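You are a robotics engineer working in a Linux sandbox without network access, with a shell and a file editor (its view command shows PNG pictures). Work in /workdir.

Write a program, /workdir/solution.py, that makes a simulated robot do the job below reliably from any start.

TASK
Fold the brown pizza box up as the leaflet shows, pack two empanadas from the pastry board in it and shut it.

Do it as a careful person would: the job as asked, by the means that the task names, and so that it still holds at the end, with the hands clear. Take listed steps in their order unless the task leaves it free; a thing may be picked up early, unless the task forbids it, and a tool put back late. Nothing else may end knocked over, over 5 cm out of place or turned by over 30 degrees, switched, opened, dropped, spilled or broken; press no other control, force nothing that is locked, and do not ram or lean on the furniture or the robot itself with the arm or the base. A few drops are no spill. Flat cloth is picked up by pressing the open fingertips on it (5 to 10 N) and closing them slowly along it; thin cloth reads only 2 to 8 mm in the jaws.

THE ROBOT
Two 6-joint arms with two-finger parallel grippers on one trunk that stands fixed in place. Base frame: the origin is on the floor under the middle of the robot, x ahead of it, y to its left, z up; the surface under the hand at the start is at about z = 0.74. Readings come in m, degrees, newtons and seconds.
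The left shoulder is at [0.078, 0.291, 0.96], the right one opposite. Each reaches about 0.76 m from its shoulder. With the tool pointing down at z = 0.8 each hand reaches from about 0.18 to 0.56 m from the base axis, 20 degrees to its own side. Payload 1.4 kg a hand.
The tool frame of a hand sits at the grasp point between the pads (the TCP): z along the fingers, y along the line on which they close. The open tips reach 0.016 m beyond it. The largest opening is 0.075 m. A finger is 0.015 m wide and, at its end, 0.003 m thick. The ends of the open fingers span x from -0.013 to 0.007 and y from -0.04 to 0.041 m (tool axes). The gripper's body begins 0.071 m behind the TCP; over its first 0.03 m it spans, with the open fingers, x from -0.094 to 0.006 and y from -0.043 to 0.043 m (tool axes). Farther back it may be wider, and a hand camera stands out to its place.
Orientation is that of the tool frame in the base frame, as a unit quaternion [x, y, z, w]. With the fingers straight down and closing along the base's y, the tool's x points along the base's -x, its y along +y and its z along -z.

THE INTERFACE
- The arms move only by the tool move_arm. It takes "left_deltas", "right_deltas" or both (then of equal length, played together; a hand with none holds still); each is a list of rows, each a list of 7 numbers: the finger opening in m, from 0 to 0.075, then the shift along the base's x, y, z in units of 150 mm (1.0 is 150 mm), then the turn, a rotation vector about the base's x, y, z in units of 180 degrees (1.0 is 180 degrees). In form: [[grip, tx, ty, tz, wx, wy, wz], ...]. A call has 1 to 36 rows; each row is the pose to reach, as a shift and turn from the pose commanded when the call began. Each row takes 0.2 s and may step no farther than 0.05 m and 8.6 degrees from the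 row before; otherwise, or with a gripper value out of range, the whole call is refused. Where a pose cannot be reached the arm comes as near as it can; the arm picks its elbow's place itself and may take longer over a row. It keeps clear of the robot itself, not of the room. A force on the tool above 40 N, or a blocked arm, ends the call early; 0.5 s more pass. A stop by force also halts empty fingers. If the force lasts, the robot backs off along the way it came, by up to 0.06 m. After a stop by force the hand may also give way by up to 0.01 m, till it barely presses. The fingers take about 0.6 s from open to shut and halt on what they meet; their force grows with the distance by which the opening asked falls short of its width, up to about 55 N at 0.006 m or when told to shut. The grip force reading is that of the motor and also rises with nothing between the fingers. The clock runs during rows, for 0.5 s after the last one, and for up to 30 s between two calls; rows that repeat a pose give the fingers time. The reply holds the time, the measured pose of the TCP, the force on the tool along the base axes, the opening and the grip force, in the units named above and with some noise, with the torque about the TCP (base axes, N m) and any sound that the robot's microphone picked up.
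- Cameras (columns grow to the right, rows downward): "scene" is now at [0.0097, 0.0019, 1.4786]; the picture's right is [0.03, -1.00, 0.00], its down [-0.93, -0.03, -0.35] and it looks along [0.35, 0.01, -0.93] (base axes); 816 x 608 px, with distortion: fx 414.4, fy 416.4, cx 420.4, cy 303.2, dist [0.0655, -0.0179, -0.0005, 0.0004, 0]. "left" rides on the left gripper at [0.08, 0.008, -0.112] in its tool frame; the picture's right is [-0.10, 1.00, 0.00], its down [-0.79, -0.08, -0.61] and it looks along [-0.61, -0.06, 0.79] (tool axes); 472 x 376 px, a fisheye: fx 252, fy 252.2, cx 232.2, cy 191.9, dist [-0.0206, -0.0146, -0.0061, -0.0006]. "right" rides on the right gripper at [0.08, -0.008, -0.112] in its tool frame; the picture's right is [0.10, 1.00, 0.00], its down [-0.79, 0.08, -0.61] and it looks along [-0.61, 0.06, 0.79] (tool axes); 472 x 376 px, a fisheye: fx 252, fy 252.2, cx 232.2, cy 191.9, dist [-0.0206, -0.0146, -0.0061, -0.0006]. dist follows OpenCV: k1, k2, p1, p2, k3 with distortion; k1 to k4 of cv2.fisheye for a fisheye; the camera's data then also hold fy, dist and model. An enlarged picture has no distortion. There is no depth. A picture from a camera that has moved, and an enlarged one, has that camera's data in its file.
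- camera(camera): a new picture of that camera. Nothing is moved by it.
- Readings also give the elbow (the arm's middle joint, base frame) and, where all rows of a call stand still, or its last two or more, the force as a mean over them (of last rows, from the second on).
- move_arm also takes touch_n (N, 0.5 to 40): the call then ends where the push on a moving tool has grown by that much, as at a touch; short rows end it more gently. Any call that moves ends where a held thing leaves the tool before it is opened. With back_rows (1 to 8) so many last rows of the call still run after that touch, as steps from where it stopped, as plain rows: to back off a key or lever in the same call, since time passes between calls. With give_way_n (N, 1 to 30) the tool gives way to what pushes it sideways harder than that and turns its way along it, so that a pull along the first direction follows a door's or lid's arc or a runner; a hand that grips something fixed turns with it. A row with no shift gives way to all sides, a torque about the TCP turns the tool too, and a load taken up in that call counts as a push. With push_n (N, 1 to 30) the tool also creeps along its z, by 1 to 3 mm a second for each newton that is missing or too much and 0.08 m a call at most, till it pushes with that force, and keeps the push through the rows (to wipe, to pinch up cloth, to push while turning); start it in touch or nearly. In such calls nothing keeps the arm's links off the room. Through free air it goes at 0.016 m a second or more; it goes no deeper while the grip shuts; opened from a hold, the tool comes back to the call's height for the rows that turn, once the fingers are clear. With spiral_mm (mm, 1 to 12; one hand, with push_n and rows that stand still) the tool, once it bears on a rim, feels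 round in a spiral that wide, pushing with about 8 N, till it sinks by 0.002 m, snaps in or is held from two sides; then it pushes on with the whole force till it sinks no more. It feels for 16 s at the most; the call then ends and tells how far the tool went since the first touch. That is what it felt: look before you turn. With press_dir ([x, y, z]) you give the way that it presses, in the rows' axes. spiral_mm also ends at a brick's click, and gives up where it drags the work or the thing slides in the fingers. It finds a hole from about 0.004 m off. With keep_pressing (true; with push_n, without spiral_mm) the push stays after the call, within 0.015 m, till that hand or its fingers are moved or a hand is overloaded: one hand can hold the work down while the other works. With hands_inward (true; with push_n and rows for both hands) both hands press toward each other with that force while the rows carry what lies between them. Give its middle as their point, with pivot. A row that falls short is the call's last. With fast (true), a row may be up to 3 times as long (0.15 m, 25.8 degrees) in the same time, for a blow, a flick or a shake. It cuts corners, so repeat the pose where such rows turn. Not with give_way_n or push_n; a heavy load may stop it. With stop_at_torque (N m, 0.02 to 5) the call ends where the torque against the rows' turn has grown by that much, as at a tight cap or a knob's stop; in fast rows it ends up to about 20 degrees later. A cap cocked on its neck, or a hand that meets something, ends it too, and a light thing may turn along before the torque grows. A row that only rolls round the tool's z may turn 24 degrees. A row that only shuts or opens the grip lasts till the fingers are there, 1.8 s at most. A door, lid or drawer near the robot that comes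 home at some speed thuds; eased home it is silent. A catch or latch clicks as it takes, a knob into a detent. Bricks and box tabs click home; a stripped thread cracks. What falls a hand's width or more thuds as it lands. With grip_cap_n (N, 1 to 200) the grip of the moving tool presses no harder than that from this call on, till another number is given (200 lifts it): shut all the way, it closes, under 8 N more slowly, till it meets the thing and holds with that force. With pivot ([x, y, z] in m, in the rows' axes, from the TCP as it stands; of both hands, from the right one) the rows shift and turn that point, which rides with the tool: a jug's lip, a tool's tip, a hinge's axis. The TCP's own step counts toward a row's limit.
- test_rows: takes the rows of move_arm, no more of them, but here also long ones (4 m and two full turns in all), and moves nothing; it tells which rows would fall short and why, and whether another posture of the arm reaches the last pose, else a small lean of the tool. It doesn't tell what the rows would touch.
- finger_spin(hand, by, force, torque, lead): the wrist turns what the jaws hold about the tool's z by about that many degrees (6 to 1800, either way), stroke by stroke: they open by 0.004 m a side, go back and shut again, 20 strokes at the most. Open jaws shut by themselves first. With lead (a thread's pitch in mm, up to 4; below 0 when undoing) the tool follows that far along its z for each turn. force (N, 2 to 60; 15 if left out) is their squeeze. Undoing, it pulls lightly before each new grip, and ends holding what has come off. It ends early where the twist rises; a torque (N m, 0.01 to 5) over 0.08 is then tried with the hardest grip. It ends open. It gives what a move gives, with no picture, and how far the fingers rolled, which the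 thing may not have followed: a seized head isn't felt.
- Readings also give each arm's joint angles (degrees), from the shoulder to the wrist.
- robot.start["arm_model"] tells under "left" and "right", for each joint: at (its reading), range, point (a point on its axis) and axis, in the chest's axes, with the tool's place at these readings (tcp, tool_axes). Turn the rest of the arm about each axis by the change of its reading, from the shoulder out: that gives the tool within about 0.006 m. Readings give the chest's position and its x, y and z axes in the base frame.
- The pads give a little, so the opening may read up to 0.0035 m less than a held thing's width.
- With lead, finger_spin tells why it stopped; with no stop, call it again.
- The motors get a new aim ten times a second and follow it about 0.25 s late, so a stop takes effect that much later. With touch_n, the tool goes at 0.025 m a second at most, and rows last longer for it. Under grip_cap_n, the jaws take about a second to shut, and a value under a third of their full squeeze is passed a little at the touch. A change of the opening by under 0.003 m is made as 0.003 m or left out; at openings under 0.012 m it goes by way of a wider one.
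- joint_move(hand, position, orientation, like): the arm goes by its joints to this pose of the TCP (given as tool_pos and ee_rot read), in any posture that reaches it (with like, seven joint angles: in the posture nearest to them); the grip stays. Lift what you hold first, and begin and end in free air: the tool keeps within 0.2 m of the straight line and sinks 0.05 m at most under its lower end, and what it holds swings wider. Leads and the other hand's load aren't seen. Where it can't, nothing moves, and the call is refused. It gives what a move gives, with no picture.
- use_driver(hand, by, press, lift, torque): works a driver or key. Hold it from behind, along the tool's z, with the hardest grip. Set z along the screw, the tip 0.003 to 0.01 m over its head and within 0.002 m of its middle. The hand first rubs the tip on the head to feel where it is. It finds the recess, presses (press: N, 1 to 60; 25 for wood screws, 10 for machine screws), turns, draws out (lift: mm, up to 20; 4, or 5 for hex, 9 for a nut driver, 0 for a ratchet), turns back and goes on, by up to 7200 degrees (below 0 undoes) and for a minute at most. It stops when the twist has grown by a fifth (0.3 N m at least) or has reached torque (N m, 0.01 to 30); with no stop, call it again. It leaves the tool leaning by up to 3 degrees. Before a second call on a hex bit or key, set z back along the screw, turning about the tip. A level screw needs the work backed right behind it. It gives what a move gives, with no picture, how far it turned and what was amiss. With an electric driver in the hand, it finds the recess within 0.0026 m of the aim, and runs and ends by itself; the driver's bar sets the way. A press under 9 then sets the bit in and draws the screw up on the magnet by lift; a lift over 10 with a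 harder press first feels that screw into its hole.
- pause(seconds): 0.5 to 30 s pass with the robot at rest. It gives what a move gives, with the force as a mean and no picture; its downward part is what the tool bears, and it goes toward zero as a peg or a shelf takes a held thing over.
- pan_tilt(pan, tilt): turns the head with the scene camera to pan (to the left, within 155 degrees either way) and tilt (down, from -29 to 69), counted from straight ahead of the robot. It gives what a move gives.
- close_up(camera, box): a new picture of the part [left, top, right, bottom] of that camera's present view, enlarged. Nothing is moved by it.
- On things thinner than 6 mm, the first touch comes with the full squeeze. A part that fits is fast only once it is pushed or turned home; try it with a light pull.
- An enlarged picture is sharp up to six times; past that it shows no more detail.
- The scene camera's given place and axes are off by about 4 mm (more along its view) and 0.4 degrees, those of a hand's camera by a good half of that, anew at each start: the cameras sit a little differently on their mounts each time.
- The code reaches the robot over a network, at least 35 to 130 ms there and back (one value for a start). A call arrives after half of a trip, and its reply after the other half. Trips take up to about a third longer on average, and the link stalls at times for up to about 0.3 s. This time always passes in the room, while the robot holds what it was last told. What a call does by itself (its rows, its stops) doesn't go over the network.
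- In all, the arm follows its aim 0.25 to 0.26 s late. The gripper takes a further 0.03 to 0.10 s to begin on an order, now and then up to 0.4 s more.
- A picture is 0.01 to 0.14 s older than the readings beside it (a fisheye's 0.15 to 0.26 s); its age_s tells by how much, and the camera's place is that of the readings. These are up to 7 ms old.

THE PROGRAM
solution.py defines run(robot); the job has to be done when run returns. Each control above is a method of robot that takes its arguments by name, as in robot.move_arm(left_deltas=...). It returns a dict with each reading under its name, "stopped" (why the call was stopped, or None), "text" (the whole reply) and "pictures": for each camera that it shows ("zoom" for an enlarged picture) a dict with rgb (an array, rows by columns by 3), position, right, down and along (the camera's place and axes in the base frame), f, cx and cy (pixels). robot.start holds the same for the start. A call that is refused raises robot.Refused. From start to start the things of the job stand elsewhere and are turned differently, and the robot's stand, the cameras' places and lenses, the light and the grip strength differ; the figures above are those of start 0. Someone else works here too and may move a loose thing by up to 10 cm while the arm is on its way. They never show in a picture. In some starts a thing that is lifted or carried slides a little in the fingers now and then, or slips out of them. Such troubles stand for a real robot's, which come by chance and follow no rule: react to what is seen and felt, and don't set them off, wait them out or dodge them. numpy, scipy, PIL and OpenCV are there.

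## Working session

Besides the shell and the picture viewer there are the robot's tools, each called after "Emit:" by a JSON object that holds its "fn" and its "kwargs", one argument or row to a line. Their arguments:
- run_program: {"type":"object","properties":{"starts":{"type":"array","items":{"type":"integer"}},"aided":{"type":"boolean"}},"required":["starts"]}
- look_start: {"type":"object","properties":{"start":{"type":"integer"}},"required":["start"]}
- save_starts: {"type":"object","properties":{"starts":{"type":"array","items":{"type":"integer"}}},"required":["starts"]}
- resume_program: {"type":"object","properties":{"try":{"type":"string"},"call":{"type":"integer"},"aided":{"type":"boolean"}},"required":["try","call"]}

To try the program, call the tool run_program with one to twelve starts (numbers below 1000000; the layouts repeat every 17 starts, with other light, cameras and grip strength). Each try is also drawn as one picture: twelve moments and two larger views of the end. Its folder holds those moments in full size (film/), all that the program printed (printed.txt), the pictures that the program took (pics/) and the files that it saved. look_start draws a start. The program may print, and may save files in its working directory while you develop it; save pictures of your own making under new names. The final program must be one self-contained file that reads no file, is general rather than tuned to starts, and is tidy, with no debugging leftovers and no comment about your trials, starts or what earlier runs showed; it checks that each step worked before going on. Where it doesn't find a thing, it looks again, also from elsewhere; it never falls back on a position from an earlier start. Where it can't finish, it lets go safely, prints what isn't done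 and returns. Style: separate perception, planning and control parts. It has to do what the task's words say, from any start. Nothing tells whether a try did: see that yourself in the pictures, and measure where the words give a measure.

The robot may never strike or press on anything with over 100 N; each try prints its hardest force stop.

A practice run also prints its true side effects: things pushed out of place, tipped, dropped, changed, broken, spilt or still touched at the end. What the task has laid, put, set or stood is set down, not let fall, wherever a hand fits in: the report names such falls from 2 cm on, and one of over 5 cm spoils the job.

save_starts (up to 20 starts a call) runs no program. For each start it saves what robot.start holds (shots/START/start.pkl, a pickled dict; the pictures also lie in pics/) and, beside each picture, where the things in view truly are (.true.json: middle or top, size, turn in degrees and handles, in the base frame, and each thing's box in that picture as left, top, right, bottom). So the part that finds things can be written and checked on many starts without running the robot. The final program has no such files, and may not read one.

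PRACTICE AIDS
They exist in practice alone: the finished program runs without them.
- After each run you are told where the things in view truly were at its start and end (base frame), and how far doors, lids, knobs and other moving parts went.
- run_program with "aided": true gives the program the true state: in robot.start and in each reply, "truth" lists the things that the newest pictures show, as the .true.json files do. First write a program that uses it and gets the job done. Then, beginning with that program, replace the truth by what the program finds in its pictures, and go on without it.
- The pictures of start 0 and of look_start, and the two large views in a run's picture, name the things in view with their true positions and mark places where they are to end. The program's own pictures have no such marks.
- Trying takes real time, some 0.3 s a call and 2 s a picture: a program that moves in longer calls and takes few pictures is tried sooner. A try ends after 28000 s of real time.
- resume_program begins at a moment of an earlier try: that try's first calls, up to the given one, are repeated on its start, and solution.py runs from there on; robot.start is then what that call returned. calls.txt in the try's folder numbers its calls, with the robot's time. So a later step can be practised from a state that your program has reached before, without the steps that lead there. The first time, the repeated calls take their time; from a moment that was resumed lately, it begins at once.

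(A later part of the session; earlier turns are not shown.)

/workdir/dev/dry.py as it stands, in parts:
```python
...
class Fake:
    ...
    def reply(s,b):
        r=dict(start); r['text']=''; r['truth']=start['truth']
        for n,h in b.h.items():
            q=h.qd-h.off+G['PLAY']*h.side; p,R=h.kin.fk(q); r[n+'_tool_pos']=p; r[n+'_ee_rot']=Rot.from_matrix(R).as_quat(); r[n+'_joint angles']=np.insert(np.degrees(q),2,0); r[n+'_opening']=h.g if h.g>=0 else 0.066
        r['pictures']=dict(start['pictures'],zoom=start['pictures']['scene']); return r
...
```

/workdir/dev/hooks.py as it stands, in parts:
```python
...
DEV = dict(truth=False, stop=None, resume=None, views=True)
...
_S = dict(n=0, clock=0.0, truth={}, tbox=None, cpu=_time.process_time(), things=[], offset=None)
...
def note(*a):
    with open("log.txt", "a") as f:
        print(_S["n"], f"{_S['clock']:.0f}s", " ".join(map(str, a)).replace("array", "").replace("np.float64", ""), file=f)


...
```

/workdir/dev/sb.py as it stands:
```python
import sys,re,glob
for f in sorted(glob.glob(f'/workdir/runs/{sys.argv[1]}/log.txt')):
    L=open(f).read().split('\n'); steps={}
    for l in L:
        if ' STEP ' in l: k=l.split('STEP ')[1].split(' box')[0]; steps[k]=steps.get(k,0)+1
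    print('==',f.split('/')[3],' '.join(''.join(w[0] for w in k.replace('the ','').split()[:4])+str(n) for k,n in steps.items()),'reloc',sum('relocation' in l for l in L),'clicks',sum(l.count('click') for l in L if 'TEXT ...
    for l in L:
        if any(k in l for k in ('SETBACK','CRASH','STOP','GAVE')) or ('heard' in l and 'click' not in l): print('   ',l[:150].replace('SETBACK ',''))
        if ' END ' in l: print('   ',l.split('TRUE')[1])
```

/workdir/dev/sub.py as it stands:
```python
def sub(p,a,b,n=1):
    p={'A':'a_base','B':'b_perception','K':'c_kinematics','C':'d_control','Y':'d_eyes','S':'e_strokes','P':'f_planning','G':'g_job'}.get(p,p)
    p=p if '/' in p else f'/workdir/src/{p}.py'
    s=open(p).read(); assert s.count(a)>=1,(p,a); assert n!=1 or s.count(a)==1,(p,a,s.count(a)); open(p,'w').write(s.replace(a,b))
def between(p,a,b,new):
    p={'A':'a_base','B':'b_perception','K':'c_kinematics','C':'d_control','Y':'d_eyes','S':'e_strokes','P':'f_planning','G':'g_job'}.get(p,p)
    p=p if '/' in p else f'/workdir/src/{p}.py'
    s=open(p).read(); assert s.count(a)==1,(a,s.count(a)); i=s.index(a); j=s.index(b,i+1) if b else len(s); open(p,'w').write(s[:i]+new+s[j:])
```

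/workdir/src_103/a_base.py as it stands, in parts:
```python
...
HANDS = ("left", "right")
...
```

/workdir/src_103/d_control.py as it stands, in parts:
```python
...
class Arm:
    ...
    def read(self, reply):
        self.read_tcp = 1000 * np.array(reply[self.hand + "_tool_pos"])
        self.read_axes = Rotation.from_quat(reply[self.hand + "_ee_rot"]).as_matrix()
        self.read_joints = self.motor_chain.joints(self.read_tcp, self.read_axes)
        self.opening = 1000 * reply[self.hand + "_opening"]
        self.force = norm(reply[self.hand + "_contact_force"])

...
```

```bash
cd /workdir; python3 dev/sb.py '105*' | cut -c1-260 | head -90
```

```text
== 105_start119 rfs3 rns2 fnbe1 fnfe1 ffbe1 fffe4 reloc 4 clicks 0
    422 617s fold the far front ear in right hand would fall short: row 9, 10 (row 9: the arm would meet the robot's body; short by 0.025 m and 5.
    430 634s fold the far front ear in right hand would fall short: row 10, 11 (row 10: the arm would meet the robot's body; short by 0.004 m and 
    438 650s fold the far front ear in right hand would fall short: row 8, 9, 10 (row 8: the arm would meet the robot's body; short by 0.006 m and
    447 670s STOP None
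    447 670s fold the far front ear in an arm did not follow
     FBE=88 FFE=-7 FS=78 NBE=90 NFE=86 NS=81 WT=0 |299,173,25
== 105_start123 rfs3 rns3 fnbe1 fnfe1 ffbe1 fffe1 sfs1 ffwo2 blfw3 blnw3 blfu4 cbw1 pte2 sl1 reloc 5 clicks 2
    293 342s raise the near side right hand would fall short: row 2, 3 (row 2: the arm would meet the other arm; short by 0.003 m and 0.0 degrees;
     BW=87 FBE=89 FFE=90 FS=90 FW=90 FL=86 W=89 IW=92 L=94 NBE=89 NFE=90 NS=90 NW=90 WT=87 |393,96,5
== 105_start125 rfs2 rns3 fnbe1 fnfe1 ffbe1 fffe1 sns1 ffwo3 blfw4 blnw3 blfu3 cbw1 pte2 sl1 reloc 5 clicks 2
     BW=87 FBE=89 FFE=90 FS=90 FW=90 FL=84 W=89 IW=91 L=95 NBE=89 NFE=90 NS=90 NW=90 WT=88 |437,74,-8
== 105_start126 rfs3 rns2 fnbe1 fnfe1 ffbe1 fffe1 sfs1 sns1 ffwo2 blfw4 blnw3 blfu3 cbw1 pte2 sl1 reloc 5 clicks 2
     BW=88 FBE=90 FFE=90 FS=90 FW=88 FL=85 W=89 IW=97 L=95 NBE=90 NFE=90 NS=90 NW=90 WT=82 |400,97,-8
== 105_start128 rfs3 rns2 fnbe1 fnfe2 ffbe1 fffe1 sns1 ffwo2 blfw4 blnw5 blfu3 cbw1 pte2 sl1 reloc 6 clicks 2
    319 402s fold the near front ear in the right hand cannot reach
    630 820s bend the lid's near wing up left hand would fall short: row 3 (row 3: the arm would meet the robot's body; short by 0.004 m and 0.0 d
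    641 833s STOP None
    641 833s bend the lid's near wing up an arm did not follow
     BW=87 FBE=89 FFE=90 FS=90 FW=90 FL=84 W=89 IW=90 L=95 NBE=89 NFE=90 NS=90 NW=91 WT=88 |406,149,-8
== 105_start129 rfs3 rns3 fnbe1 fnfe1 ffbe1 fffe1 sfs1 ffwo2 blfw5 blnw3 blfu3 cbw1 pte2 sl1 reloc 7 clicks 2
     BW=87 FBE=89 FFE=90 FS=90 FW=90 FL=84 W=89 IW=92 L=95 NBE=89 NFE=90 NS=90 NW=90 WT=88 |384,85,-9
== 105_start130 rfs3 rns2 fnbe1 fnfe1 ffbe1 fffe1 sns1 ffwo3 blfw4 blnw4 blfu3 cbw1 pte2 sl1 reloc 2 clicks 2
    615 795s STOP None
    615 795s bend the lid's near wing up an arm did not follow
     BW=87 FBE=89 FFE=90 FS=90 FW=91 FL=84 W=89 IW=94 L=95 NBE=89 NFE=90 NS=90 NW=91 WT=85 |405,95,1
== 105_start131 rfs2 rns2 fnbe1 fnfe1 ffbe1 fffe1 sns1 ffwo2 blfw3 blnw3 blfu3 cbw1 pte2 sl1 reloc 3 clicks 2
     BW=87 FBE=89 FFE=90 FS=90 FW=91 FL=84 W=89 IW=96 L=95 NBE=89 NFE=90 NS=90 NW=91 WT=83 |399,97,2
== 105_start132 rfs3 rns2 fnbe1 fnfe1 ffbe1 fffe1 sfs1 sns1 ffwo2 blfw4 blnw3 blfu3 cbw1 pte10 reloc 4 clicks 2
    884 1102s STOP stopped in row 6 (right hand): the held thing left the tool; the commanded pose is now the measured one
    884 1102s pack two empanadas the empanada slipped
    911 1132s pack two empanadas the empanada is not well in the fingers
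    928 1155s pack two empanadas the empanada is not well in the fingers
    951 1182s pack two empanadas the empanada is not well in the fingers
    974 1208s pack two empanadas the empanada is not well in the fingers
    993 1232s pack two empanadas the empanada is not well in the fingers
    1016 1259s pack two empanadas the empanada is not well in the fingers
    1037 1285s pack two empanadas the empanada is not well in the fingers
    1058 1311s pack two empanadas the empanada is not well in the fingers
     BW=34 FBE=88 FFE=90 FS=89 FW=93 FL=39 W=89 IW=94 NBE=86 NFE=90 NS=89 NW=91 WT=85 |400,80,-8
== 105_start133 rfs2 rns3 fnbe1 fnfe1 ffbe1 fffe1 sfs1 ffwo3 blfw4 blnw3 blfu4 cbw1 pte2 sl1 reloc 8 clicks 2
    258 324s raise the near side the side does not go over
    534 730s fold the front wall over and click its tabs in the right hand cannot reach
     BW=88 FBE=89 FFE=90 FS=90 FW=88 FL=83 W=89 IW=94 L=95 NBE=90 NFE=90 NS=91 NW=90 WT=86 |448,103,-9
== 105_start134 rfs2 rns3 fnbe1 fnfe1 ffbe1 fffe1 ffwo2 blfw4 blnw3 blfu3 cbw1 pte3 sl1 reloc 4 clicks 2
    233 306s raise the near side the right hand cannot reach
     BW=87 FBE=89 FFE=90 FS=90 FW=92 FL=84 W=89 IW=97 L=95 NBE=90 NFE=90 NS=90 NW=91 WT=82 |387,108,-14
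== 105_start135 rfs3 rns4 fnbe1 fnfe1 ffbe1 fffe1 ffwo2 blfw4 blnw3 blfu4 cbw1 pte3 sl1 reloc 2 clicks 2
    139 186s STOP stopped in row 6 (left hand): the force on the tool passed its limit at 40 N (the readings are from after the stop); the commanded pose 
    139 186s raise the far side stopped in row 6 (left hand): the force on the tool passed its limit at 40 N (the readings are from after the stop
    249 320s raise the near side right hand would fall short: row 2, 3 (row 2: the arm would meet the robot's body; short by 0.006 m and 1.0 degre
    528 644s STOP stopped in row 4 (right hand): the held thing left the tool; the commanded pose is now the measured one
    879 1088s pack two empanadas the empanada slipped
     BW=88 FBE=90 FFE=90 FS=90 FW=90 FL=85 W=89 IW=98 L=95 NBE=90 NFE=90 NS=90 NW=90 WT=81 |368,131,-3
```

View /workdir/runs/105_start119/film.png

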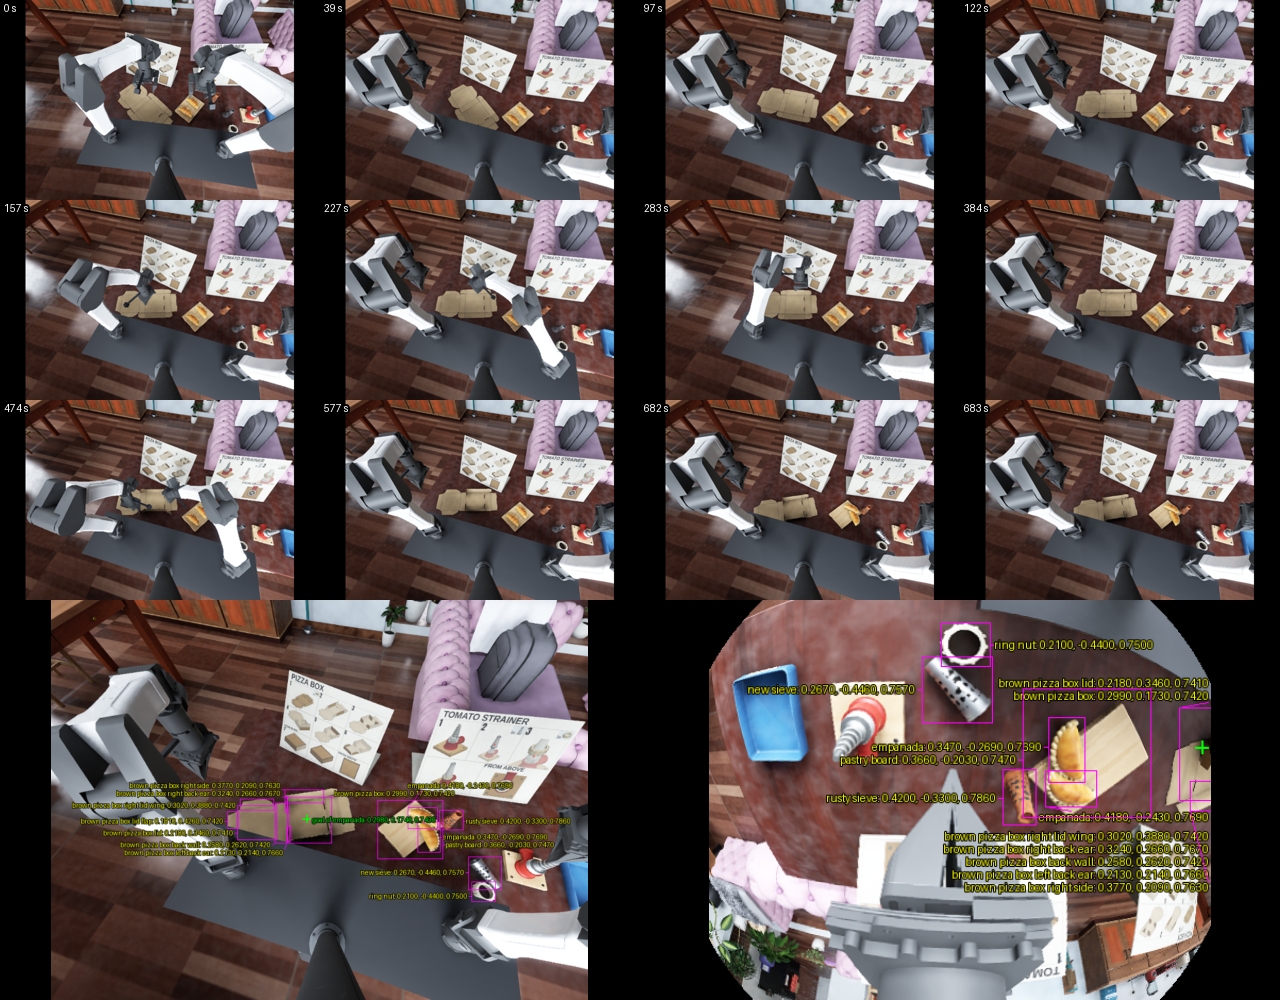

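```bash
cd /workdir; awk '$1>=405' runs/105_start119/log.txt | cut -c1-300; grep relocation runs/105_start119/log.txt | cut -c1-260; awk '$1>=440' runs/105_start119/calls.txt | cut -c1-200
```

```text
406 594s GLANCE LEFT [369.7 178.   14.6]  err[ 2.7 -3.  -1.4]
408 596s    Tow l tip [85.4 -1.3 23.3] goal [86  0 24] F [0 0 0] R3 o30  |367,181,16
410 600s    Tow l tip [85.  -0.9 20.8] goal [86  0 24] F [0 0 0] R4 o3 FS=78 |367,182,16
412 602s    Tow l tip [35.7 60.5 23. ] goal [35 62 24] F [0 0 0] R8 o3  |308,212,27
414 605s    Tow l tip [34.5 61.6 85.4] goal [35 62 85] F [0 0 0] R4 o30  |308,212,27
417 608s LOOK [310.5 209.5  26. ]  err[ 2.5 -2.5 -1. ]
418 608s empanadas [(([ 369. , -184.5]), (754.0), 222), (([ 295.5, -125.5]), (754.0), 238)] TRUE [(([ 296., -126.,  769.]), 59), (([ 372., -180.,  769.]), 47)]
418 608s strokes (EarFold(left, 90, [ 0. 12.]), Hold(right, 320, [-20. -10.]))
421 617s GLANCE RIGHT [312.5 211.5  25.8]  err[ 4.5 -0.5 -1.2]
422 617s TEXT right hand would fall short: row 9, 10 (row 9: the arm would meet the robot's body; short by 0.025 m and 5.0 degrees; another posture of the arm reaches the last pose)
422 617s SETBACK fold the far front ear in right hand would fall short: row 9, 10 (row 9: the arm would meet the robot's body; short by 0.025 m and 5.0 degrees; another posture of the arm reaches the last pose)
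425 625s LOOK [310.8 209.5  26.1] FFE:-6/? FS:80/78 err[ 2.8 -2.5 -0.9]
426 625s empanadas [(([ 369. , -184.5]), (754.0), 222), (([ 295.5, -125.5]), (754.0), 238)] TRUE [(([ 296., -126.,  769.]), 59), (([ 372., -180.,  769.]), 47)]
426 625s STEP fold the far front ear in box [310.8 209.5  26.1] FBE=90 FFE=-6 FS=80 NBE=92 NFE=87 NS=80 TRUE FBE=89 FFE=-7 FS=78 NBE=90 NFE=86 NS=81 WT=0 |308,212,27
426 625s strokes (EarFold(left, 90, [ 0. 12.]), Hold(right, 320, [-20. -25.]))
429 634s GLANCE RIGHT [313.5 213.   26. ]  err[ 5.5  1.  -1. ]
430 634s TEXT right hand would fall short: row 10, 11 (row 10: the arm would meet the robot's body; short by 0.004 m and 1.0 degrees; another posture of the arm reaches the last pose)
430 634s SETBACK fold the far front ear in right hand would fall short: row 10, 11 (row 10: the arm would meet the robot's body; short by 0.004 m and 1.0 degrees; another posture of the arm reaches the last pose)
433 641s LOOK [310.8 209.5  26.1] FFE:-6/? FS:80/78 err[ 2.8 -2.5 -0.9]
434 641s empanadas [(([ 369. , -184.5]), (754.0), 222), (([ 295.5, -125.5]), (754.0), 238)] TRUE [(([ 296., -126.,  769.]), 59), (([ 372., -180.,  769.]), 47)]
434 641s STEP fold the far front ear in box [310.8 209.5  26.1] FBE=90 FFE=-6 FS=80 NBE=92 NFE=87 NS=80 TRUE FBE=89 FFE=-7 FS=78 NBE=90 NFE=86 NS=81 WT=0 |308,212,27
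434 641s strokes (EarFold(left, 90, [ 0. 12.]), Hold(right, 320, [-20. -10.]))
437 650s GLANCE RIGHT [313.2 212.5  25.8]  err[ 5.2  0.5 -1.2]
438 650s TEXT right hand would fall short: row 8, 9, 10 (row 8: the arm would meet the robot's body; short by 0.006 m and 1.0 degrees; another posture of the arm reaches the last pose)
438 650s SETBACK fold the far front ear in right hand would fall short: row 8, 9, 10 (row 8: the arm would meet the robot's body; short by 0.006 m and 1.0 degrees; another posture of the arm reaches the last pose)
441 658s LOOK [310.8 209.5  26.1] FFE:-6/? FS:80/78 err[ 2.8 -2.5 -0.9]
442 658s empanadas [(([ 368.5, -184.5]), (754.0), 222), (([ 295.5, -125.5]), (754.0), 238)] TRUE [(([ 296., -126.,  769.]), 59), (([ 372., -180.,  769.]), 47)]
442 658s STEP fold the far front ear in box [310.8 209.5  26.1] FBE=90 FFE=-6 FS=80 NBE=92 NFE=87 NS=80 TRUE FBE=89 FFE=-7 FS=78 NBE=90 NFE=86 NS=81 WT=0 |308,212,27
442 658s strokes (EarFold(left, 90, [ 0. 12.]), Hold(right, 320, [-20. -25.]))
445 667s GLANCE RIGHT [313.8 211.5  25.9]  err[ 5.8 -0.5 -1.1]
447 670s TEXT right hand out of reach, approached as far as the arm can: row 11 (row 11: the arm would meet the robot's body; short by 0.015 m and 3.0 degrees)
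447 670s STOP None
447 670s SETBACK fold the far front ear in an arm did not follow
448 670s TEXT right hand would fall short: row 4, 5, 6, 7, 8, 9 (row 4: the arm would meet the robot's body; short by 0.014 m and 1.0 degrees; no clear posture reaches the last pose from here; it does with the tool
449 670s TEXT right hand would fall short: row 1, 2, 3, 4, 5, 6, 7, 8, 9 (row 1: the arm would meet the robot's body; short by 0.013 m and 3.0 degrees; no clear posture reaches the last pose from here; it does with
453 680s PIN right [ -91.2 -114.1  -78.9]
455 681s lost ((0.9882349197763123), (0.7695665215820953)) [ -9.8 -38.6  -1.6]
457 681s LOOK [301.2 170.8  24.5] FFE:-6/? FS:79/78 err[ 2.2 -2.2 -0.5]
458 681s empanadas [(([ 342.5, -273.5]), (754.0), 204), (([ 414.5, -252.5]), (754.0), 242)] TRUE [(([ 347., -269.,  769.]), 27), (([ 418., -243.,  769.]), 72)]
458 681s END TRUE FBE=88 FFE=-7 FS=78 NBE=90 NFE=86 NS=81 WT=0 |299,173,25
9 8s relocation (Drag(left, 135, [ 0. 15.]), Drag(right, 270, [ 15. -15.])) [355. 180.  15.] spare 1 serves 7 of 21
28 66s relocation (Drag(left, 90, [ 0. 15.]), Drag(right, 270, [  0. -15.])) [355. 180.  15.] spare 1 serves 7 of 21
236 336s relocation (Tow(left, 90, [5. 0.]),) [370. 180.  15.] spare 1 serves 5 of 19
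403 576s relocation (Tow(left, 90, [11.5  0. ]),) [310. 210.  25.] spare 1 serves 4 of 14
440 657.7 s move_arm
441 657.8 s close_up
442 658.4 s camera
443 659.5 s test_rows
444 666.8 s move_arm
445 666.9 s camera
446 667.1 s test_rows
447 669.9 s move_arm
448 670.0 s test_rows
449 670.1 s test_rows
450 670.2 s test_rows
451 672.6 s move_arm
452 672.8 s test_rows
453 680.0 s move_arm
454 681.2 s joint_move
455 681.3 s close_up
456 682.0 s camera
457 682.2 s close_up
458 682.8 s camera
```

```bash
cd /workdir; cat src/d_control.py; sed -n '/^class Shape/,$p' src/c_kinematics.py
```

```text
# ---------------------------------------------------------------------------------------
# Control: soft arms that follow aims
# ---------------------------------------------------------------------------------------

SHUT = -1.0         # as an opening: squeeze
NO_WRENCH = np.zeros(6)
NO_CAP = 200
LASTING_FORCE = 30      # if it reads more for a while, the robot may ease off by itself


@dataclass
class Aim:
    """A pose for a hand, the force and torque it is to exert there, and the rows it may take."""

    tcp: np.ndarray
    axes: np.ndarray
    opening: float = 0.0
    wrench: np.ndarray = field(default_factory=NO_WRENCH.copy)
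    rows: int = 0           # 0: as many as the distance needs
    box: Box = None         # the box's state at that moment, where it differs from the stroke's start


def easing(rows):
    """Shares of a way, one for each row, that end gently."""
    return np.r_[np.arange(1, rows), rows - np.array([0.45, 0.12, 0])] / rows


class Arm:
    """Knows where a hand really is, and commands beyond an aim by what the joints will lag.

    `goal` is the wanted (joint angles, opening, wrench); `sense` is the way each joint last turned.
    """

    STIFFNESS = 1000.0 * np.array([80, 80, 80, 10, 10, 10])     # N mm for each radian
    FRICTION = np.radians([0.42, 0, 0, 0.6, 0.9, 0.95])
    FRICTION_BY_LOAD = np.radians([0, 0.17, 0.19, 0.5, 0.5, 0])
    SAG = np.radians([0, 0.1, 0.15, 0.1, 0, 0])
    FLEX = np.radians([0.055, 0.055, 0.055, 0.13, 0.13, 0.13])  # for each N m
    PLAY = np.radians([0.2, 0.22, 0.17, 0.2, 0.2, 0.5])
    PLAY_TORQUE = np.array([0.5, 0.7, 0.7, 0.2, 0.2, 0.1])

    def __init__(self, hand, start):
        self.hand = hand
        self.motor_chain = Chain(start, hand)       # as the robot reads itself
        self.chain = copy.copy(self.motor_chain)    # as calibrated
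        self.offsets, self.mount = np.zeros(6), np.zeros(6)
        self.sense, self.learned_friction = np.zeros(6), np.zeros((2, 6))
        self.read(start)
        self.accept_pose(min(self.opening, WIDEST))

    def read(self, reply):
        self.read_tcp = 1000 * np.array(reply[self.hand + "_tool_pos"])
        self.read_axes = Rotation.from_quat(reply[self.hand + "_ee_rot"]).as_matrix()
        self.read_joints = self.motor_chain.joints(self.read_tcp, self.read_axes)
        self.opening = 1000 * reply[self.hand + "_opening"]
        self.force = norm(reply[self.hand + "_contact_force"])

    def accept_pose(self, opening):
        """After a stop the robot counts its commands from the pose that it reads."""
        self.commanded = (self.read_tcp, self.read_axes, opening)
        q = self.read_joints + self.offsets
        self.goal = (q + self.give(q, NO_WRENCH), opening, NO_WRENCH)

    def give(self, q, wrench):
        """How far flex and the gears' play take the joints beyond what their motors read."""
        linkage = self.chain.linkage(q)
        torques = 1.05 * linkage.loads() - linkage.torques(wrench) / 1000
        return self.FLEX * torques + self.PLAY * np.tanh(torques / self.PLAY_TORQUE - 1.5 * self.sense)

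    @property
    def joints(self):
        q = self.read_joints + self.offsets
        return q + self.give(q, self.goal[2])

    @property
    def pose(self):
        return self.chain.linkage(self.joints)

    @property
    def aim(self):
        linkage = self.chain.linkage(self.goal[0])
        return Aim(linkage.tcp, linkage.axes, *self.goal[1:])

    @property
    def shape(self):
        return Shape(self.pose, self.opening)

    def slack(self, q):
        """How many degrees the joints are from their limits; the nearly straight elbow counts for less."""
        room = (self.chain.limits + self.offsets[:, None] - q[:, None]) * (-1, 1)
        room[2, 0] /= 3.5
        return np.degrees(room.min())

    def allows(self, q, margin):
        return self.slack(q) > margin

    def headroom(self, wanted):
        """How much of that height the hand can rise straight up from its aim."""
        aim = self.aim
        while wanted > 0 and not self.allows(self.chain.joints(aim.tcp + wanted * Z, aim.axes), 2):
            wanted -= 5
        return max(wanted, 0)

    def pushing(self, q, wrench):
        """The joint angles to command so that the hand, held back at q, exerts the wrench."""
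        return q + self.chain.linkage(q).torques(wrench) / self.STIFFNESS if wrench.any() else q

    def shapes(self, q, opening, wrench=NO_WRENCH):
        """The arm as it really is, and as the robot takes it to be when it checks a command against itself."""
        return (Shape(self.chain.linkage(q), opening),
                Shape(self.motor_chain.linkage(self.pushing(q, wrench) - self.offsets), opening))

    def camera_motion(self):
        """The rigid motion from where the robot reads the hand's camera to where it really is."""
        pose = self.pose
        rotation = pose.axes @ from_rotvec(self.mount[3:]) @ self.read_axes.T
        return rotation, pose.tcp + pose.axes @ self.mount[:3] - rotation @ self.read_tcp

    def calibrate(self, sightings, touches):
        """Fits the joints' offsets, the arm's foot and the camera's mount; False if the data disagree.

        A sighting is (joint angles, TCP, axes) as the camera tells them; a touch is (joint angles, height).
        """
        spread = np.r_[[0.04] * 6, [2.5] * 3, [0.004] * 3, 6, 6, 3]

        def misfits(x):
            found = []
            for q, tcp, axes in sightings:
                pose = self.motor_chain.linkage(q + x[:6])
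                found += [tcp - pose.tcp - pose.axes @ x[6:9] - x[12:],
                          170 * to_rotvec(axes @ (pose.axes @ from_rotvec(x[9:12])).T)]
            for q, height in touches:
                pose = self.motor_chain.linkage(q + x[:6])
                found.append([2 * (height - (pose.tcp + pose.axes @ TIP)[2] - x[14])])
            return np.concatenate(found)

        x = least_squares(lambda x: np.r_[misfits(x), 0.7 * x / spread], np.zeros(15), x_scale=spread,
                          loss="soft_l1", f_scale=2).x
        errors = np.linalg.norm(misfits(x)[:6 * len(sightings)].reshape(-1, 6), axis=1)
        note(self.hand, "offsets", np.degrees(x[:6]), "mount", x[6:9], "foot", x[12:], "misfits", errors, misfits(x)[6 * len(sightings):] / 2)
        if errors.max() > 9:
            del sightings[errors.argmax()]
            return len(sightings) >= 4 and self.calibrate(sightings, touches)
        self.goal = (self.goal[0] + x[:6] - self.offsets, *self.goal[1:])
        self.offsets, self.mount, self.chain.base = x[:6], x[6:12], self.motor_chain.base + x[12:]
        return True

    def path(self, aims, speed, spin):
        """Goals for each row along straight lines through the aims."""
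        goals, a, margin = [], self.aim, min(1.5, self.slack(self.goal[0]) - 0.3)
        for b in aims:
            rotation = to_rotvec(b.axes @ a.axes.T)
            length, angle = norm(b.tcp - a.tcp), np.degrees(norm(rotation))
            rows = b.rows or max(1, int(np.ceil(5 * max(length / speed, angle / spin) - 1e-6)))
            gentle = b is aims[-1] and not b.rows and max(length / 8, angle / 1.7) > rows
            for t in easing(rows) if gentle else np.arange(1, rows + 1) / rows:
                q = self.chain.joints(a.tcp + t * (b.tcp - a.tcp), from_rotvec(t * rotation) @ a.axes)
                if not self.allows(q, margin):
                    raise NoWay(f"the {self.hand} hand cannot reach")
                opening = b.opening if SHUT in (a.opening, b.opening) else a.opening + t * (b.opening - a.opening)
                goals.append((q, opening, a.wrench + t * (b.wrench - a.wrench)))
            a = b
        return goals

    def command(self, goal):
        """Makes this the goal; returns the (TCP, axes, opening) to ask of the robot for it."""
        q, opening, wrench = goal
        self.sense = np.clip(self.sense + (q - self.goal[0]) / np.radians(0.05), -1, 1)
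        self.goal = goal
        friction = (self.FRICTION + self.FRICTION_BY_LOAD * np.abs(self.chain.linkage(q).loads())
                    + np.where(self.sense > 0, *self.learned_friction))
        q = self.pushing(q, wrench) - self.offsets - self.give(q, wrench) - self.SAG + friction * self.sense
        q[3:] = np.clip(q[3:], *(self.motor_chain.limits[3:] + [0.005, -0.005]).T)
        asked = self.motor_chain.linkage(q)
        return asked.tcp, asked.axes, float(np.clip(opening, 0, WIDEST))

    def learn(self):
        """Corrects the friction terms by what the free hand falls short; False if it is on its aim."""
        pose, aim = self.pose, self.aim
        if norm(pose.tcp - aim.tcp) < 1.2 and norm(to_rotvec(pose.axes @ aim.axes.T)) < 0.012:
            return False
        for j, error in enumerate(self.goal[0] - self.joints):
            least = np.radians((0.08, 0.08, 0.1, 0.15, 0.15, 0.3)[j])
            if abs(error) > least:
                if abs(self.sense[j]) == 1:
                    terms = self.learned_friction[int(self.sense[j] < 0)]
                    terms[j] = np.clip(terms[j] + 0.8 * error * self.sense[j], -0.012, 0.02)
                if error * self.sense[j] > 0 or abs(error) > 2 * least:
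                    self.sense[j] = np.sign(error)
        return True


class Bot:
    """Both arms, and the line to the robot."""

    def __init__(self, robot):
        self.robot = robot
        self.arms = {hand: Arm(hand, robot.start) for hand in HANDS}
        self.clicks = 0
        self.astray = set()     # the hands whose command is only roughly known

    def call(self, name, **arguments):
        try:
            reply = getattr(self.robot, name)(**arguments)
        except self.robot.Refused as refusal:
            raise NoWay(f"{name} was refused: {refusal}") from refusal
        if "left_tool_pos" in reply:
            for arm in self.arms.values():
                arm.read(reply)
        self.clicks += sum(line.count("click") for line in reply["text"].splitlines() if line.startswith("heard"))
        return reply

    def move(self, aims, speed=150, spin=25, cap=None):
        """Takes each hand through its aims. False if something slipped from the fingers on the way."""
        return self.play({hand: self.arms[hand].path(aims[hand], speed, spin) for hand in aims}, cap)

    def play(self, paths, cap=None):
        before = {hand: (arm.goal, arm.sense) for hand, arm in self.arms.items()}
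        commands = self._commands(paths)
        for first in range(0, len(next(iter(commands.values()))), 36):
            batch = {hand: poses[first:first + 36] for hand, poses in commands.items()}
            arguments = {f"{hand}_deltas": self._rows(hand, poses) for hand, poses in batch.items()}
            try:
                verdict = self.call("test_rows", **arguments)["text"]
                if "short" in verdict:
                    raise NoWay(verdict)
                reply = self.call("move_arm", **arguments, **({"grip_cap_n": cap} if cap else {}))
            except NoWay:
                for hand in paths:
                    arm = self.arms[hand]
                    arm.goal, arm.sense = before[hand] if first == 0 else ((arm.joints, *arm.goal[1:]), arm.sense)
                raise
            if reply["stopped"] or "short" in reply["text"]:
                return self._stopped(reply["stopped"], paths)
            for hand, poses in batch.items():
                self.arms[hand].commanded = poses[-1]
        self._check_presses(paths)
        return True

    def settle(self, hand, rounds=3):
        arm = self.arms[hand]
        for _ in range(rounds):
            if arm.learn():
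                self.play({hand: [arm.goal] * 2})

    def pin_down(self, hand):
        """Gives a hand in free air its command outright, if that is in doubt."""
        arm = self.arms[hand]
        tcp, axes, _ = arm.commanded
        if hand in self.astray or norm(arm.pose.tcp - arm.aim.tcp) > 18:
            note("PIN", hand, arm.pose.tcp - arm.aim.tcp)
            with suppress(NoWay):
                self.call("joint_move", hand=hand, position=(tcp / 1000).tolist(),
                          orientation=Rotation.from_matrix(axes).as_quat().tolist())
                self.astray.discard(hand)

    def _commands(self, paths):
        """The poses to ask for, as many for each hand, in steps that the robot accepts."""
        commands = {hand: [self.arms[hand].commanded] for hand in paths}
        for row in range(max(map(len, paths.values()))):
            steps = {hand: (commands[hand][-1], self.arms[hand].command(path[min(row, len(path) - 1)]))
                     for hand, path in paths.items()}
            turns = {hand: to_rotvec(b[1] @ a[1].T) for hand, (a, b) in steps.items()}
            parts = 1 + int(max(max(norm(b[0] - a[0]) / 48, np.degrees(norm(turns[hand])) / 8.3)
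                                for hand, (a, b) in steps.items()))
            for hand, (a, b) in steps.items():
                commands[hand] += [(a[0] + t * (b[0] - a[0]), from_rotvec(t * turns[hand]) @ a[1], b[2])
                                   for t in np.arange(1, parts + 1) / parts]
        return {hand: poses[1:] for hand, poses in commands.items()}

    def _rows(self, hand, poses):
        tcp, axes, _ = self.arms[hand].commanded
        return [[opening / 1000, *((p - tcp) / 150).tolist(), *(to_rotvec(r @ axes.T) / np.pi).tolist()]
                for p, r, opening in poses]

    def _check_presses(self, hands):
        hard = [hand for hand in hands if self.arms[hand].force > LASTING_FORCE + 1]
        if hard:
            note("hard", [self.arms[hand].force for hand in hard])
            self.call("pause", seconds=0.5)
            eased = [hand for hand in hard if self.arms[hand].force < LASTING_FORCE / 2]
            if eased:
                self._stopped(None, eased)

    def _stopped(self, reason, paths):
        """A stop makes both hands' commands their measured poses; a row that falls short, only its own."""
        note("STOP", reason)
        pressing = {hand: [arm.goal] * 3 for hand, arm in self.arms.items()
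                    if hand not in paths and arm.goal[2].any()}
        slipped = "held thing" in (reason or "")
        for hand in HANDS if reason else paths:
            arm = self.arms[hand]
            wanted, opening = arm.goal[1], np.clip(arm.opening, 0, WIDEST)
            arm.accept_pose(opening if slipped else SHUT if wanted == SHUT else max(wanted, opening))
            self.astray.add(hand)
        if not slipped:
            raise Setback(reason or "an arm did not follow")
        if pressing:
            self.play(pressing)
        return False
class Shape:
    """An arm in one posture: points on its hand, and balls that cover its links and motors."""

    RADII = np.r_[[38] * 6, 60, [36] * 6, 48, 41, 36, 36, 41, 31, 31]

    def __init__(self, linkage, opening):
        self.linkage = linkage
        finger = FINGER + (0, max(opening, 0) / 2, 0)
        finger[:, 1] = np.minimum(finger[:, 1], 60 + 0.2 * finger[:, 0])
        self.local = np.vstack([finger, finger * (1, -1, 1), PALM, CAMERA])
        self.hand = self.local @ linkage.axes.T + linkage.tcp

    @cached_property
    def balls(self):
        (_, shoulder, elbow, pitch, wrist, _), axes = self.linkage.joint_points, self.linkage.joint_axes
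        bulge = cross(pitch - elbow, axes[1]) / norm(pitch - elbow)
        return np.vstack([np.linspace(shoulder, elbow, 7), np.linspace(elbow + 45 * bulge, pitch + 12 * bulge, 8)[1:-1],
                          np.linspace(pitch, wrist, 3), wrist + np.outer((35, 64), axes[4]),
                          wrist - np.outer((30, 55), axes[5])])

    @cached_property
    def tree(self):
        return cKDTree(self.hand)

    @property
    def above_tips(self):
        return self.hand[self.local[:, 2] < TIP[2] - 14]

    @property
    def trunk_gap(self):
        """How far the hand and wrist are from the robot's trunk and from the arm's own shoulder."""
        x, _, z = np.vstack([self.hand, self.balls[-7:]]).T
        front, bottom, top = np.array(TRUNK).T[:, :, None]
        beside = np.maximum(np.maximum(bottom - z, z - top), 0)
        gaps = np.where(beside > 0, np.hypot(np.maximum(x - front, 0), beside), x - front).min(0)
        shoulder = np.linalg.norm(self.hand - self.balls[:3, None], axis=2).min() - 58
        return min(gaps[:-7].min(), (gaps[-7:] - self.RADII[-7:]).min(), shoulder)

    def gap(self, other):
        return min(self.tree.query(other.hand, distance_upper_bound=40)[0].min(),
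                   (self.tree.query(other.balls)[0] - self.RADII).min(),
                   (other.tree.query(self.balls)[0] - self.RADII).min(),
                   (np.linalg.norm(self.balls[:, None] - other.balls, axis=2) - self.RADII[:, None] - self.RADII).min())

    def solids(self):
        """Convex pieces that cover the arm: fingers and palm first."""
        cuts = np.cumsum([len(FINGER), len(FINGER), len(PALM)])
        cube = np.array(list(itertools.product((-1.1, 1.1), repeat=3)))
        return np.split(self.hand, cuts) + [ball + radius * cube for ball, radius in zip(self.balls, self.RADII)]
```

```bash
cd /workdir; for f in runs/09[5-9]*/log.txt runs/10*/log.txt; do grep -B2 -A8 "STOP None" $f | grep -E "TEXT|PIN|hard|STOP" | cut -c1-210 | sed "s#^#$(echo $f | cut -d/ -f2) #"; done | head -70; sed -n 1,118p dev/hooks.py | grep -n "TEXT" -B12 -A12 | head -70
```

```text
098_start72 444 559s TEXT right hand out of reach, approached as far as the arm can: row 3 (row 3: the arm would meet the other arm; short by 0.003 m and 0.0 degrees)
098_start72 444 559s STOP None
098_start72 445 559s TEXT left hand would fall short: row 8, 9, 10 (row 8: the arm would meet the other arm; short by 0.009 m and 0.0 degrees; no clear posture reaches the last pose from here; it does with the tool turned 
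098_start72 453 572s PIN right [ 13.5 -14.3 -22.7]
105_start119 447 670s TEXT right hand out of reach, approached as far as the arm can: row 11 (row 11: the arm would meet the robot's body; short by 0.015 m and 3.0 degrees)
105_start119 447 670s STOP None
105_start119 448 670s TEXT right hand would fall short: row 4, 5, 6, 7, 8, 9 (row 4: the arm would meet the robot's body; short by 0.014 m and 1.0 degrees; no clear posture reaches the last pose from here; it does with the 
105_start119 449 670s TEXT right hand would fall short: row 1, 2, 3, 4, 5, 6, 7, 8, 9 (row 1: the arm would meet the robot's body; short by 0.013 m and 3.0 degrees; no clear posture reaches the last pose from here; it does 
105_start119 453 680s PIN right [ -91.2 -114.1  -78.9]
105_start128 641 833s TEXT left hand out of reach, approached as far as the arm can: row 4 (row 4: the arm would meet the robot's body; short by 0.01 m and 0.0 degrees)
105_start128 641 833s STOP None
105_start128 642 833s TEXT left hand would fall short: row 1, 2, 3 (row 1: the arm would meet the robot's body; short by 0.01 m and 2.0 degrees; another posture of the arm reaches the last pose)
105_start128 646 840s PIN left [-2.5  3.7 -3.2]
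105_start130 615 795s TEXT right hand out of reach, approached as far as the arm can: row 1 (row 1: the arm can't take that pose from this posture; short by 0.0 m and 3.0 degrees)
105_start130 615 795s STOP None
105_start130 619 802s PIN right [ 9.2  0.9 15.4]
36-_call = Bot.call
37-
38-
39-def _dev_call(self, name, **arguments):
40-    cpu = _time.process_time() - _S["cpu"]
41-    if cpu > 4:
42-        note(f"cpu {cpu:.1f}")
43-    reply = _call(self, name, **arguments)
44-    _S["n"] += 1
45-    _take_truth(reply)
46-    for line in reply["text"].splitlines():
47-        if line.startswith("heard") or "short" in line:
48:            note("TEXT", line[:200])
49-    _S["cpu"] = _time.process_time()
50-    return reply
51-
52-
53-Bot.call = _dev_call
54-
55-
56-def _angles(angles):
57-    return " ".join(f"{_SHORT[k]}={v:.0f}" for k, v in sorted(angles.items()) if k in _SHORT and abs(v) > 0.45)
58-
59-
60-def _place():
```

```bash
cd /workdir; ls runs/105_start119/*.pkl | tail -3; sed -n '133,215p' dev/hooks.py; cat dev/build.py; awk '$1>=608 && $1<=620' runs/105_start130/log.txt | cut -c1-250
```

```text
runs/105_start119/ck_426.pkl
runs/105_start119/ck_434.pkl
runs/105_start119/ck_442.pkl

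def note_food(found):
    true = [(np.round(1000 * np.array(t["centre"])), round(t["yaw"] % 180)) for t in _S["things"] if t["name"] == "empanada"]
    note("empanadas", [(e.middle, e.foot, round(e.yaw)) for e in found], "TRUE", true)


Setback.__init__ = lambda self, *a: _S.update(last=str(a)) or Exception.__init__(self, *a)
Stroke.__repr__ = lambda self: f"{type(self).__name__}({self.hand}, {self.camera:.0f}, {self.lean})"
_relocate = Job.relocate


def _dev_relocate(self):
    if DEV["stop"] == "relocate":
        _dump((self, {k: v for k, v in _S.items() if k not in ("robot", "job")}), f"ck_{_S['n']}.pkl")
        raise _Stop()
    return _relocate(self)


Job.relocate = _dev_relocate
_run = run


def run(robot):
    _S["robot"] = robot
    _take_truth(robot.start)
    try:
        if DEV["resume"]:
            job, state = _load(DEV["resume"])
            _S.update(state)
            fresh = Job.__new__(Job)
            if DEV.get("steps", True):
                names = [s.what for s in job.steps]
                job.steps = [s for s in make_steps() if s.what in names]
            for arm in job.bot.arms.values():
                arm.read(robot.start)
            exec(DEV.get("do", ""), globals(), dict(job=job))
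            try:
                job.work()
            except GiveUp as reason:
                note("GAVE UP", reason)
                print("gave up", reason)
        else:
            _run(robot)
        note("END", "TRUE", _angles(_S["truth"]), _place())
    except _Stop:
        note("STOPPED")
    except Exception:
        note("CRASH", _tb.format_exc())
        print("CRASH", _tb.format_exc()[-400:])


_calibrate = Job.calibrate


def _dev_calibrate(self, hand):
    if DEV["stop"] == "calibrate":
        raise _Stop()
    return _calibrate(self, hand)


Job.calibrate = _dev_calibrate
import sys,re,ast
parts='a_base b_perception c_kinematics d_control d_eyes e_strokes f_planning g_job'.split()
src=''.join(open(f'/workdir/src/{p}.py').read() for p in parts)
def dev(options):
    return src+f'\nDEV_OPTIONS = {options!r}\n'+open('/workdir/dev/hooks.py').read()
def final():
    lines=[l for l in src.split('\n') if not re.search(r'\bnote(_\w+)?\(',l)]
    out='\n'.join(lines)
    out=re.sub(r'except Setback as setback:(?!\n.*setback)','except Setback:',out)
    ast.parse(out); assert 'dev_' not in out
    return out
if __name__=='__main__':
    if sys.argv[1:2]==['final']: text=final()
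    else:
        o={}
        for a in sys.argv[1:]:
            k,v=a.split('=',1); o[k]={'1':True,'0':False}.get(v,v)
        text=dev(o)
    ast.parse(text); open('/workdir/solution.py','w').write(text); print('built',text.count('\n'),'lines')
609 788s    Tow r tip [  1.2 -72.8  23.9] goal [  0 -73  24] F [0 0 0] R3 o30  |384,163,21
611 791s    Tow r tip [  0.1 -74.3  19.7] goal [  0 -73  24] F [0 0 0] R2 o10 IW=95 |385,164,19
613 794s    Tow r tip [ -27.4 -146.7   22. ] goal [ -28 -146   24] F [0 0 0] R10 o10  |404,91,4 tilt1.0
615 795s TEXT right hand out of reach, approached as far as the arm can: row 1 (row 1: the arm can't take that pose from this posture; short by 0.0 m and 3.0 degrees)
615 795s STOP None
615 795s SETBACK bend the lid's near wing up an arm did not follow
619 802s PIN right [ 9.2  0.9 15.4]
```

```bash
cd /workdir; python3 - <<'EOF'
exec(open('/workdir/dev/sub.py').read())
sub('/workdir/dev/hooks.py','''    _S["cpu"] = _time.process_time()
    return reply''','''    if DEV.get("verbose") and name in ("move_arm", "joint_move", "test_rows"):
        for hand in HANDS:
            if hand + "_deltas" in arguments or arguments.get("hand") == hand:
                rows, arm = arguments.get(hand + "_deltas", [[0] * 7]), self.arms[hand]
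                note("V", name, hand, len(rows), "from", arm.commanded[0], "to", arm.commanded[0] + 150 * np.array(rows[-1][1:4]), "read", arm.read_tcp,
                     reply.get(hand + "_joint angles"), np.degrees(arm.read_joints), "F", arm.force)
        if DEV["verbose"] == "2":
            note(reply["text"][:900])
    _S["cpu"] = _time.process_time()
    return reply''')
EOF
python3 dev/build.py truth=0 resume=/workdir/runs/105_start119/ck_442.pkl verbose=2 steps=0 "do=job.steps[0].tries=1"
```

```text
built 3023 lines
```

Emit:
{"fn": "resume_program", "kwargs": {
  "try": "105_start119",
  "call": 442,
  "aided": true
}}

```text
start 119: the program ran to its end; ended at 675 s after 8 calls; force stops 0; side effects: none; picture: runs/106_start119/film.png
truly, at the start (base frame, m): brown pizza box middle [0.261, 0.141, 0.741], turned -39.0 degrees; empanada middle [0.296, -0.126, 0.769], turned -121.0 degrees; brown pizza box inside top [0.262, 0.142, 0.743], turned -39.0 degrees; empanada middle [0.372, -0.18, 0.769], turned -133.0 degrees; brown pizza box right side middle [0.342, 0.076, 0.741], turned to 0.0 degrees (shut 90.0, open 0.0); pastry board middle [0.334, -0.153, 0.747], turned -126.0 degrees; brown pizza box back wall middle [0.323, 0.217, 0.741], turned to -0.0 degrees (shut 90.0, open 0.0); brown pizza box right back ear middle [0.403, 0.152, 0.741], turned to 0.0 degrees (shut 90.0, open 0.0); brown pizza box front wall middle [0.2, 0.064, 0.741], turned to -0.0 degrees (shut 90.0, open 0.0); brown pizza box left side middle [0.181, 0.205, 0.741], turned to 0.0 degrees (shut 90.0, open 0.0); brown pizza box right front ear middle [0.279, -0.002, 0.741], turned to -0.0 degrees (shut 90.0, open 0.0); brown pizza box left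 back ear middle [0.242, 0.281, 0.741], turned to 0.0 degrees (shut 90.0, open 0.0); brown pizza box wall top middle [0.184, 0.045, 0.741], turned to 0.0 degrees (shut 90.0, open 0.0); brown pizza box lid middle [0.381, 0.29, 0.741], turned to 0.0 degrees (shut 90.0, open 0.0); brown pizza box right lid wing middle [0.456, 0.233, 0.741], turned to 0.0 degrees (shut 90.0, open 0.0); brown pizza box inner wall middle [0.169, 0.026, 0.741], turned to 0.0 degrees (shut 90.0, open 0.0)
truly, at the end (base frame, m): brown pizza box middle [0.308, 0.212, 0.742], turned 27.0 degrees; empanada middle [0.296, -0.126, 0.769], turned -121.0 degrees; brown pizza box inside top [0.308, 0.213, 0.743], turned 27.0 degrees; empanada middle [0.372, -0.18, 0.769], turned -133.0 degrees; new sieve middle [0.31, -0.41, 0.786], turned -90.0 degrees; ring nut middle [0.21, -0.44, 0.75], turned 180.0 degrees; brown pizza box right lid wing middle [0.305, 0.427, 0.742], turned to 0.1 degrees (shut 90.0, open 0.0); brown pizza box lid flap middle [0.183, 0.462, 0.742], turned to 0.3 degrees (shut 90.0, open 0.0); brown pizza box lid middle [0.223, 0.383, 0.741], turned to 0.1 degrees (shut 90.0, open 0.0); brown pizza box right back ear middle [0.331, 0.305, 0.767], turned to 88.6 degrees (shut 90.0, open 0.0); rusty sieve middle [0.42, -0.33, 0.786], turned -90.0 degrees; brown pizza box back wall middle [0.264, 0.299, 0.742], turned to -0.1 degrees (shut 90.0, open 0.0); brown pizza box left lid wing middle [0.138, 0.343, 0.742], turned to 0.1 degrees (shut 90.0, open 0.0); brown pizza box left back ear middle [0.221, 0.25, 0.767], turned to 89.9 degrees (shut 90.0, open 0.0); brown pizza box right side middle [0.385, 0.25, 0.763], turned to 78.3 degrees (shut 90.0, open 0.0); brown pizza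 box left side middle [0.232, 0.174, 0.763], turned to 81.0 degrees (shut 90.0, open 0.0)
truly, parts that move: brown pizza box right side turns from 90 (shut) to 0 (open) degrees: 0 at the start, 0 to 144 on the way, 78.3 at the end; brown pizza box back wall turns from 90 (shut) to 0 (open) degrees: -0 at the start, -0.3 to 0.1 on the way, -0.1 at the end; brown pizza box right back ear turns from 90 (shut) to 0 (open) degrees: 0 at the start, -21.4 to 171.3 on the way, 88.6 at the end; brown pizza box front wall turns from 90 (shut) to 0 (open) degrees: -0 at the start, -0.1 to 0.3 on the way, 0 at the end; brown pizza box left side turns from 90 (shut) to 0 (open) degrees: 0 at the start, 0 to 160.2 on the way, 81 at the end; brown pizza box right front ear turns from 90 (shut) to 0 (open) degrees: -0 at the start, -21.4 to -0 on the way, -6.7 at the end; brown pizza box left back ear turns from 90 (shut) to 0 (open) degrees: 0 at the start, -75.6 to 172 on the way, 89.9 at the end; brown pizza box wall top turns from 90 (shut) to 0 (open) degrees: 0 at the start, -0.2 to 0.5 on the way, 0.5 at the end
gave up could not fold the far front ear in
```

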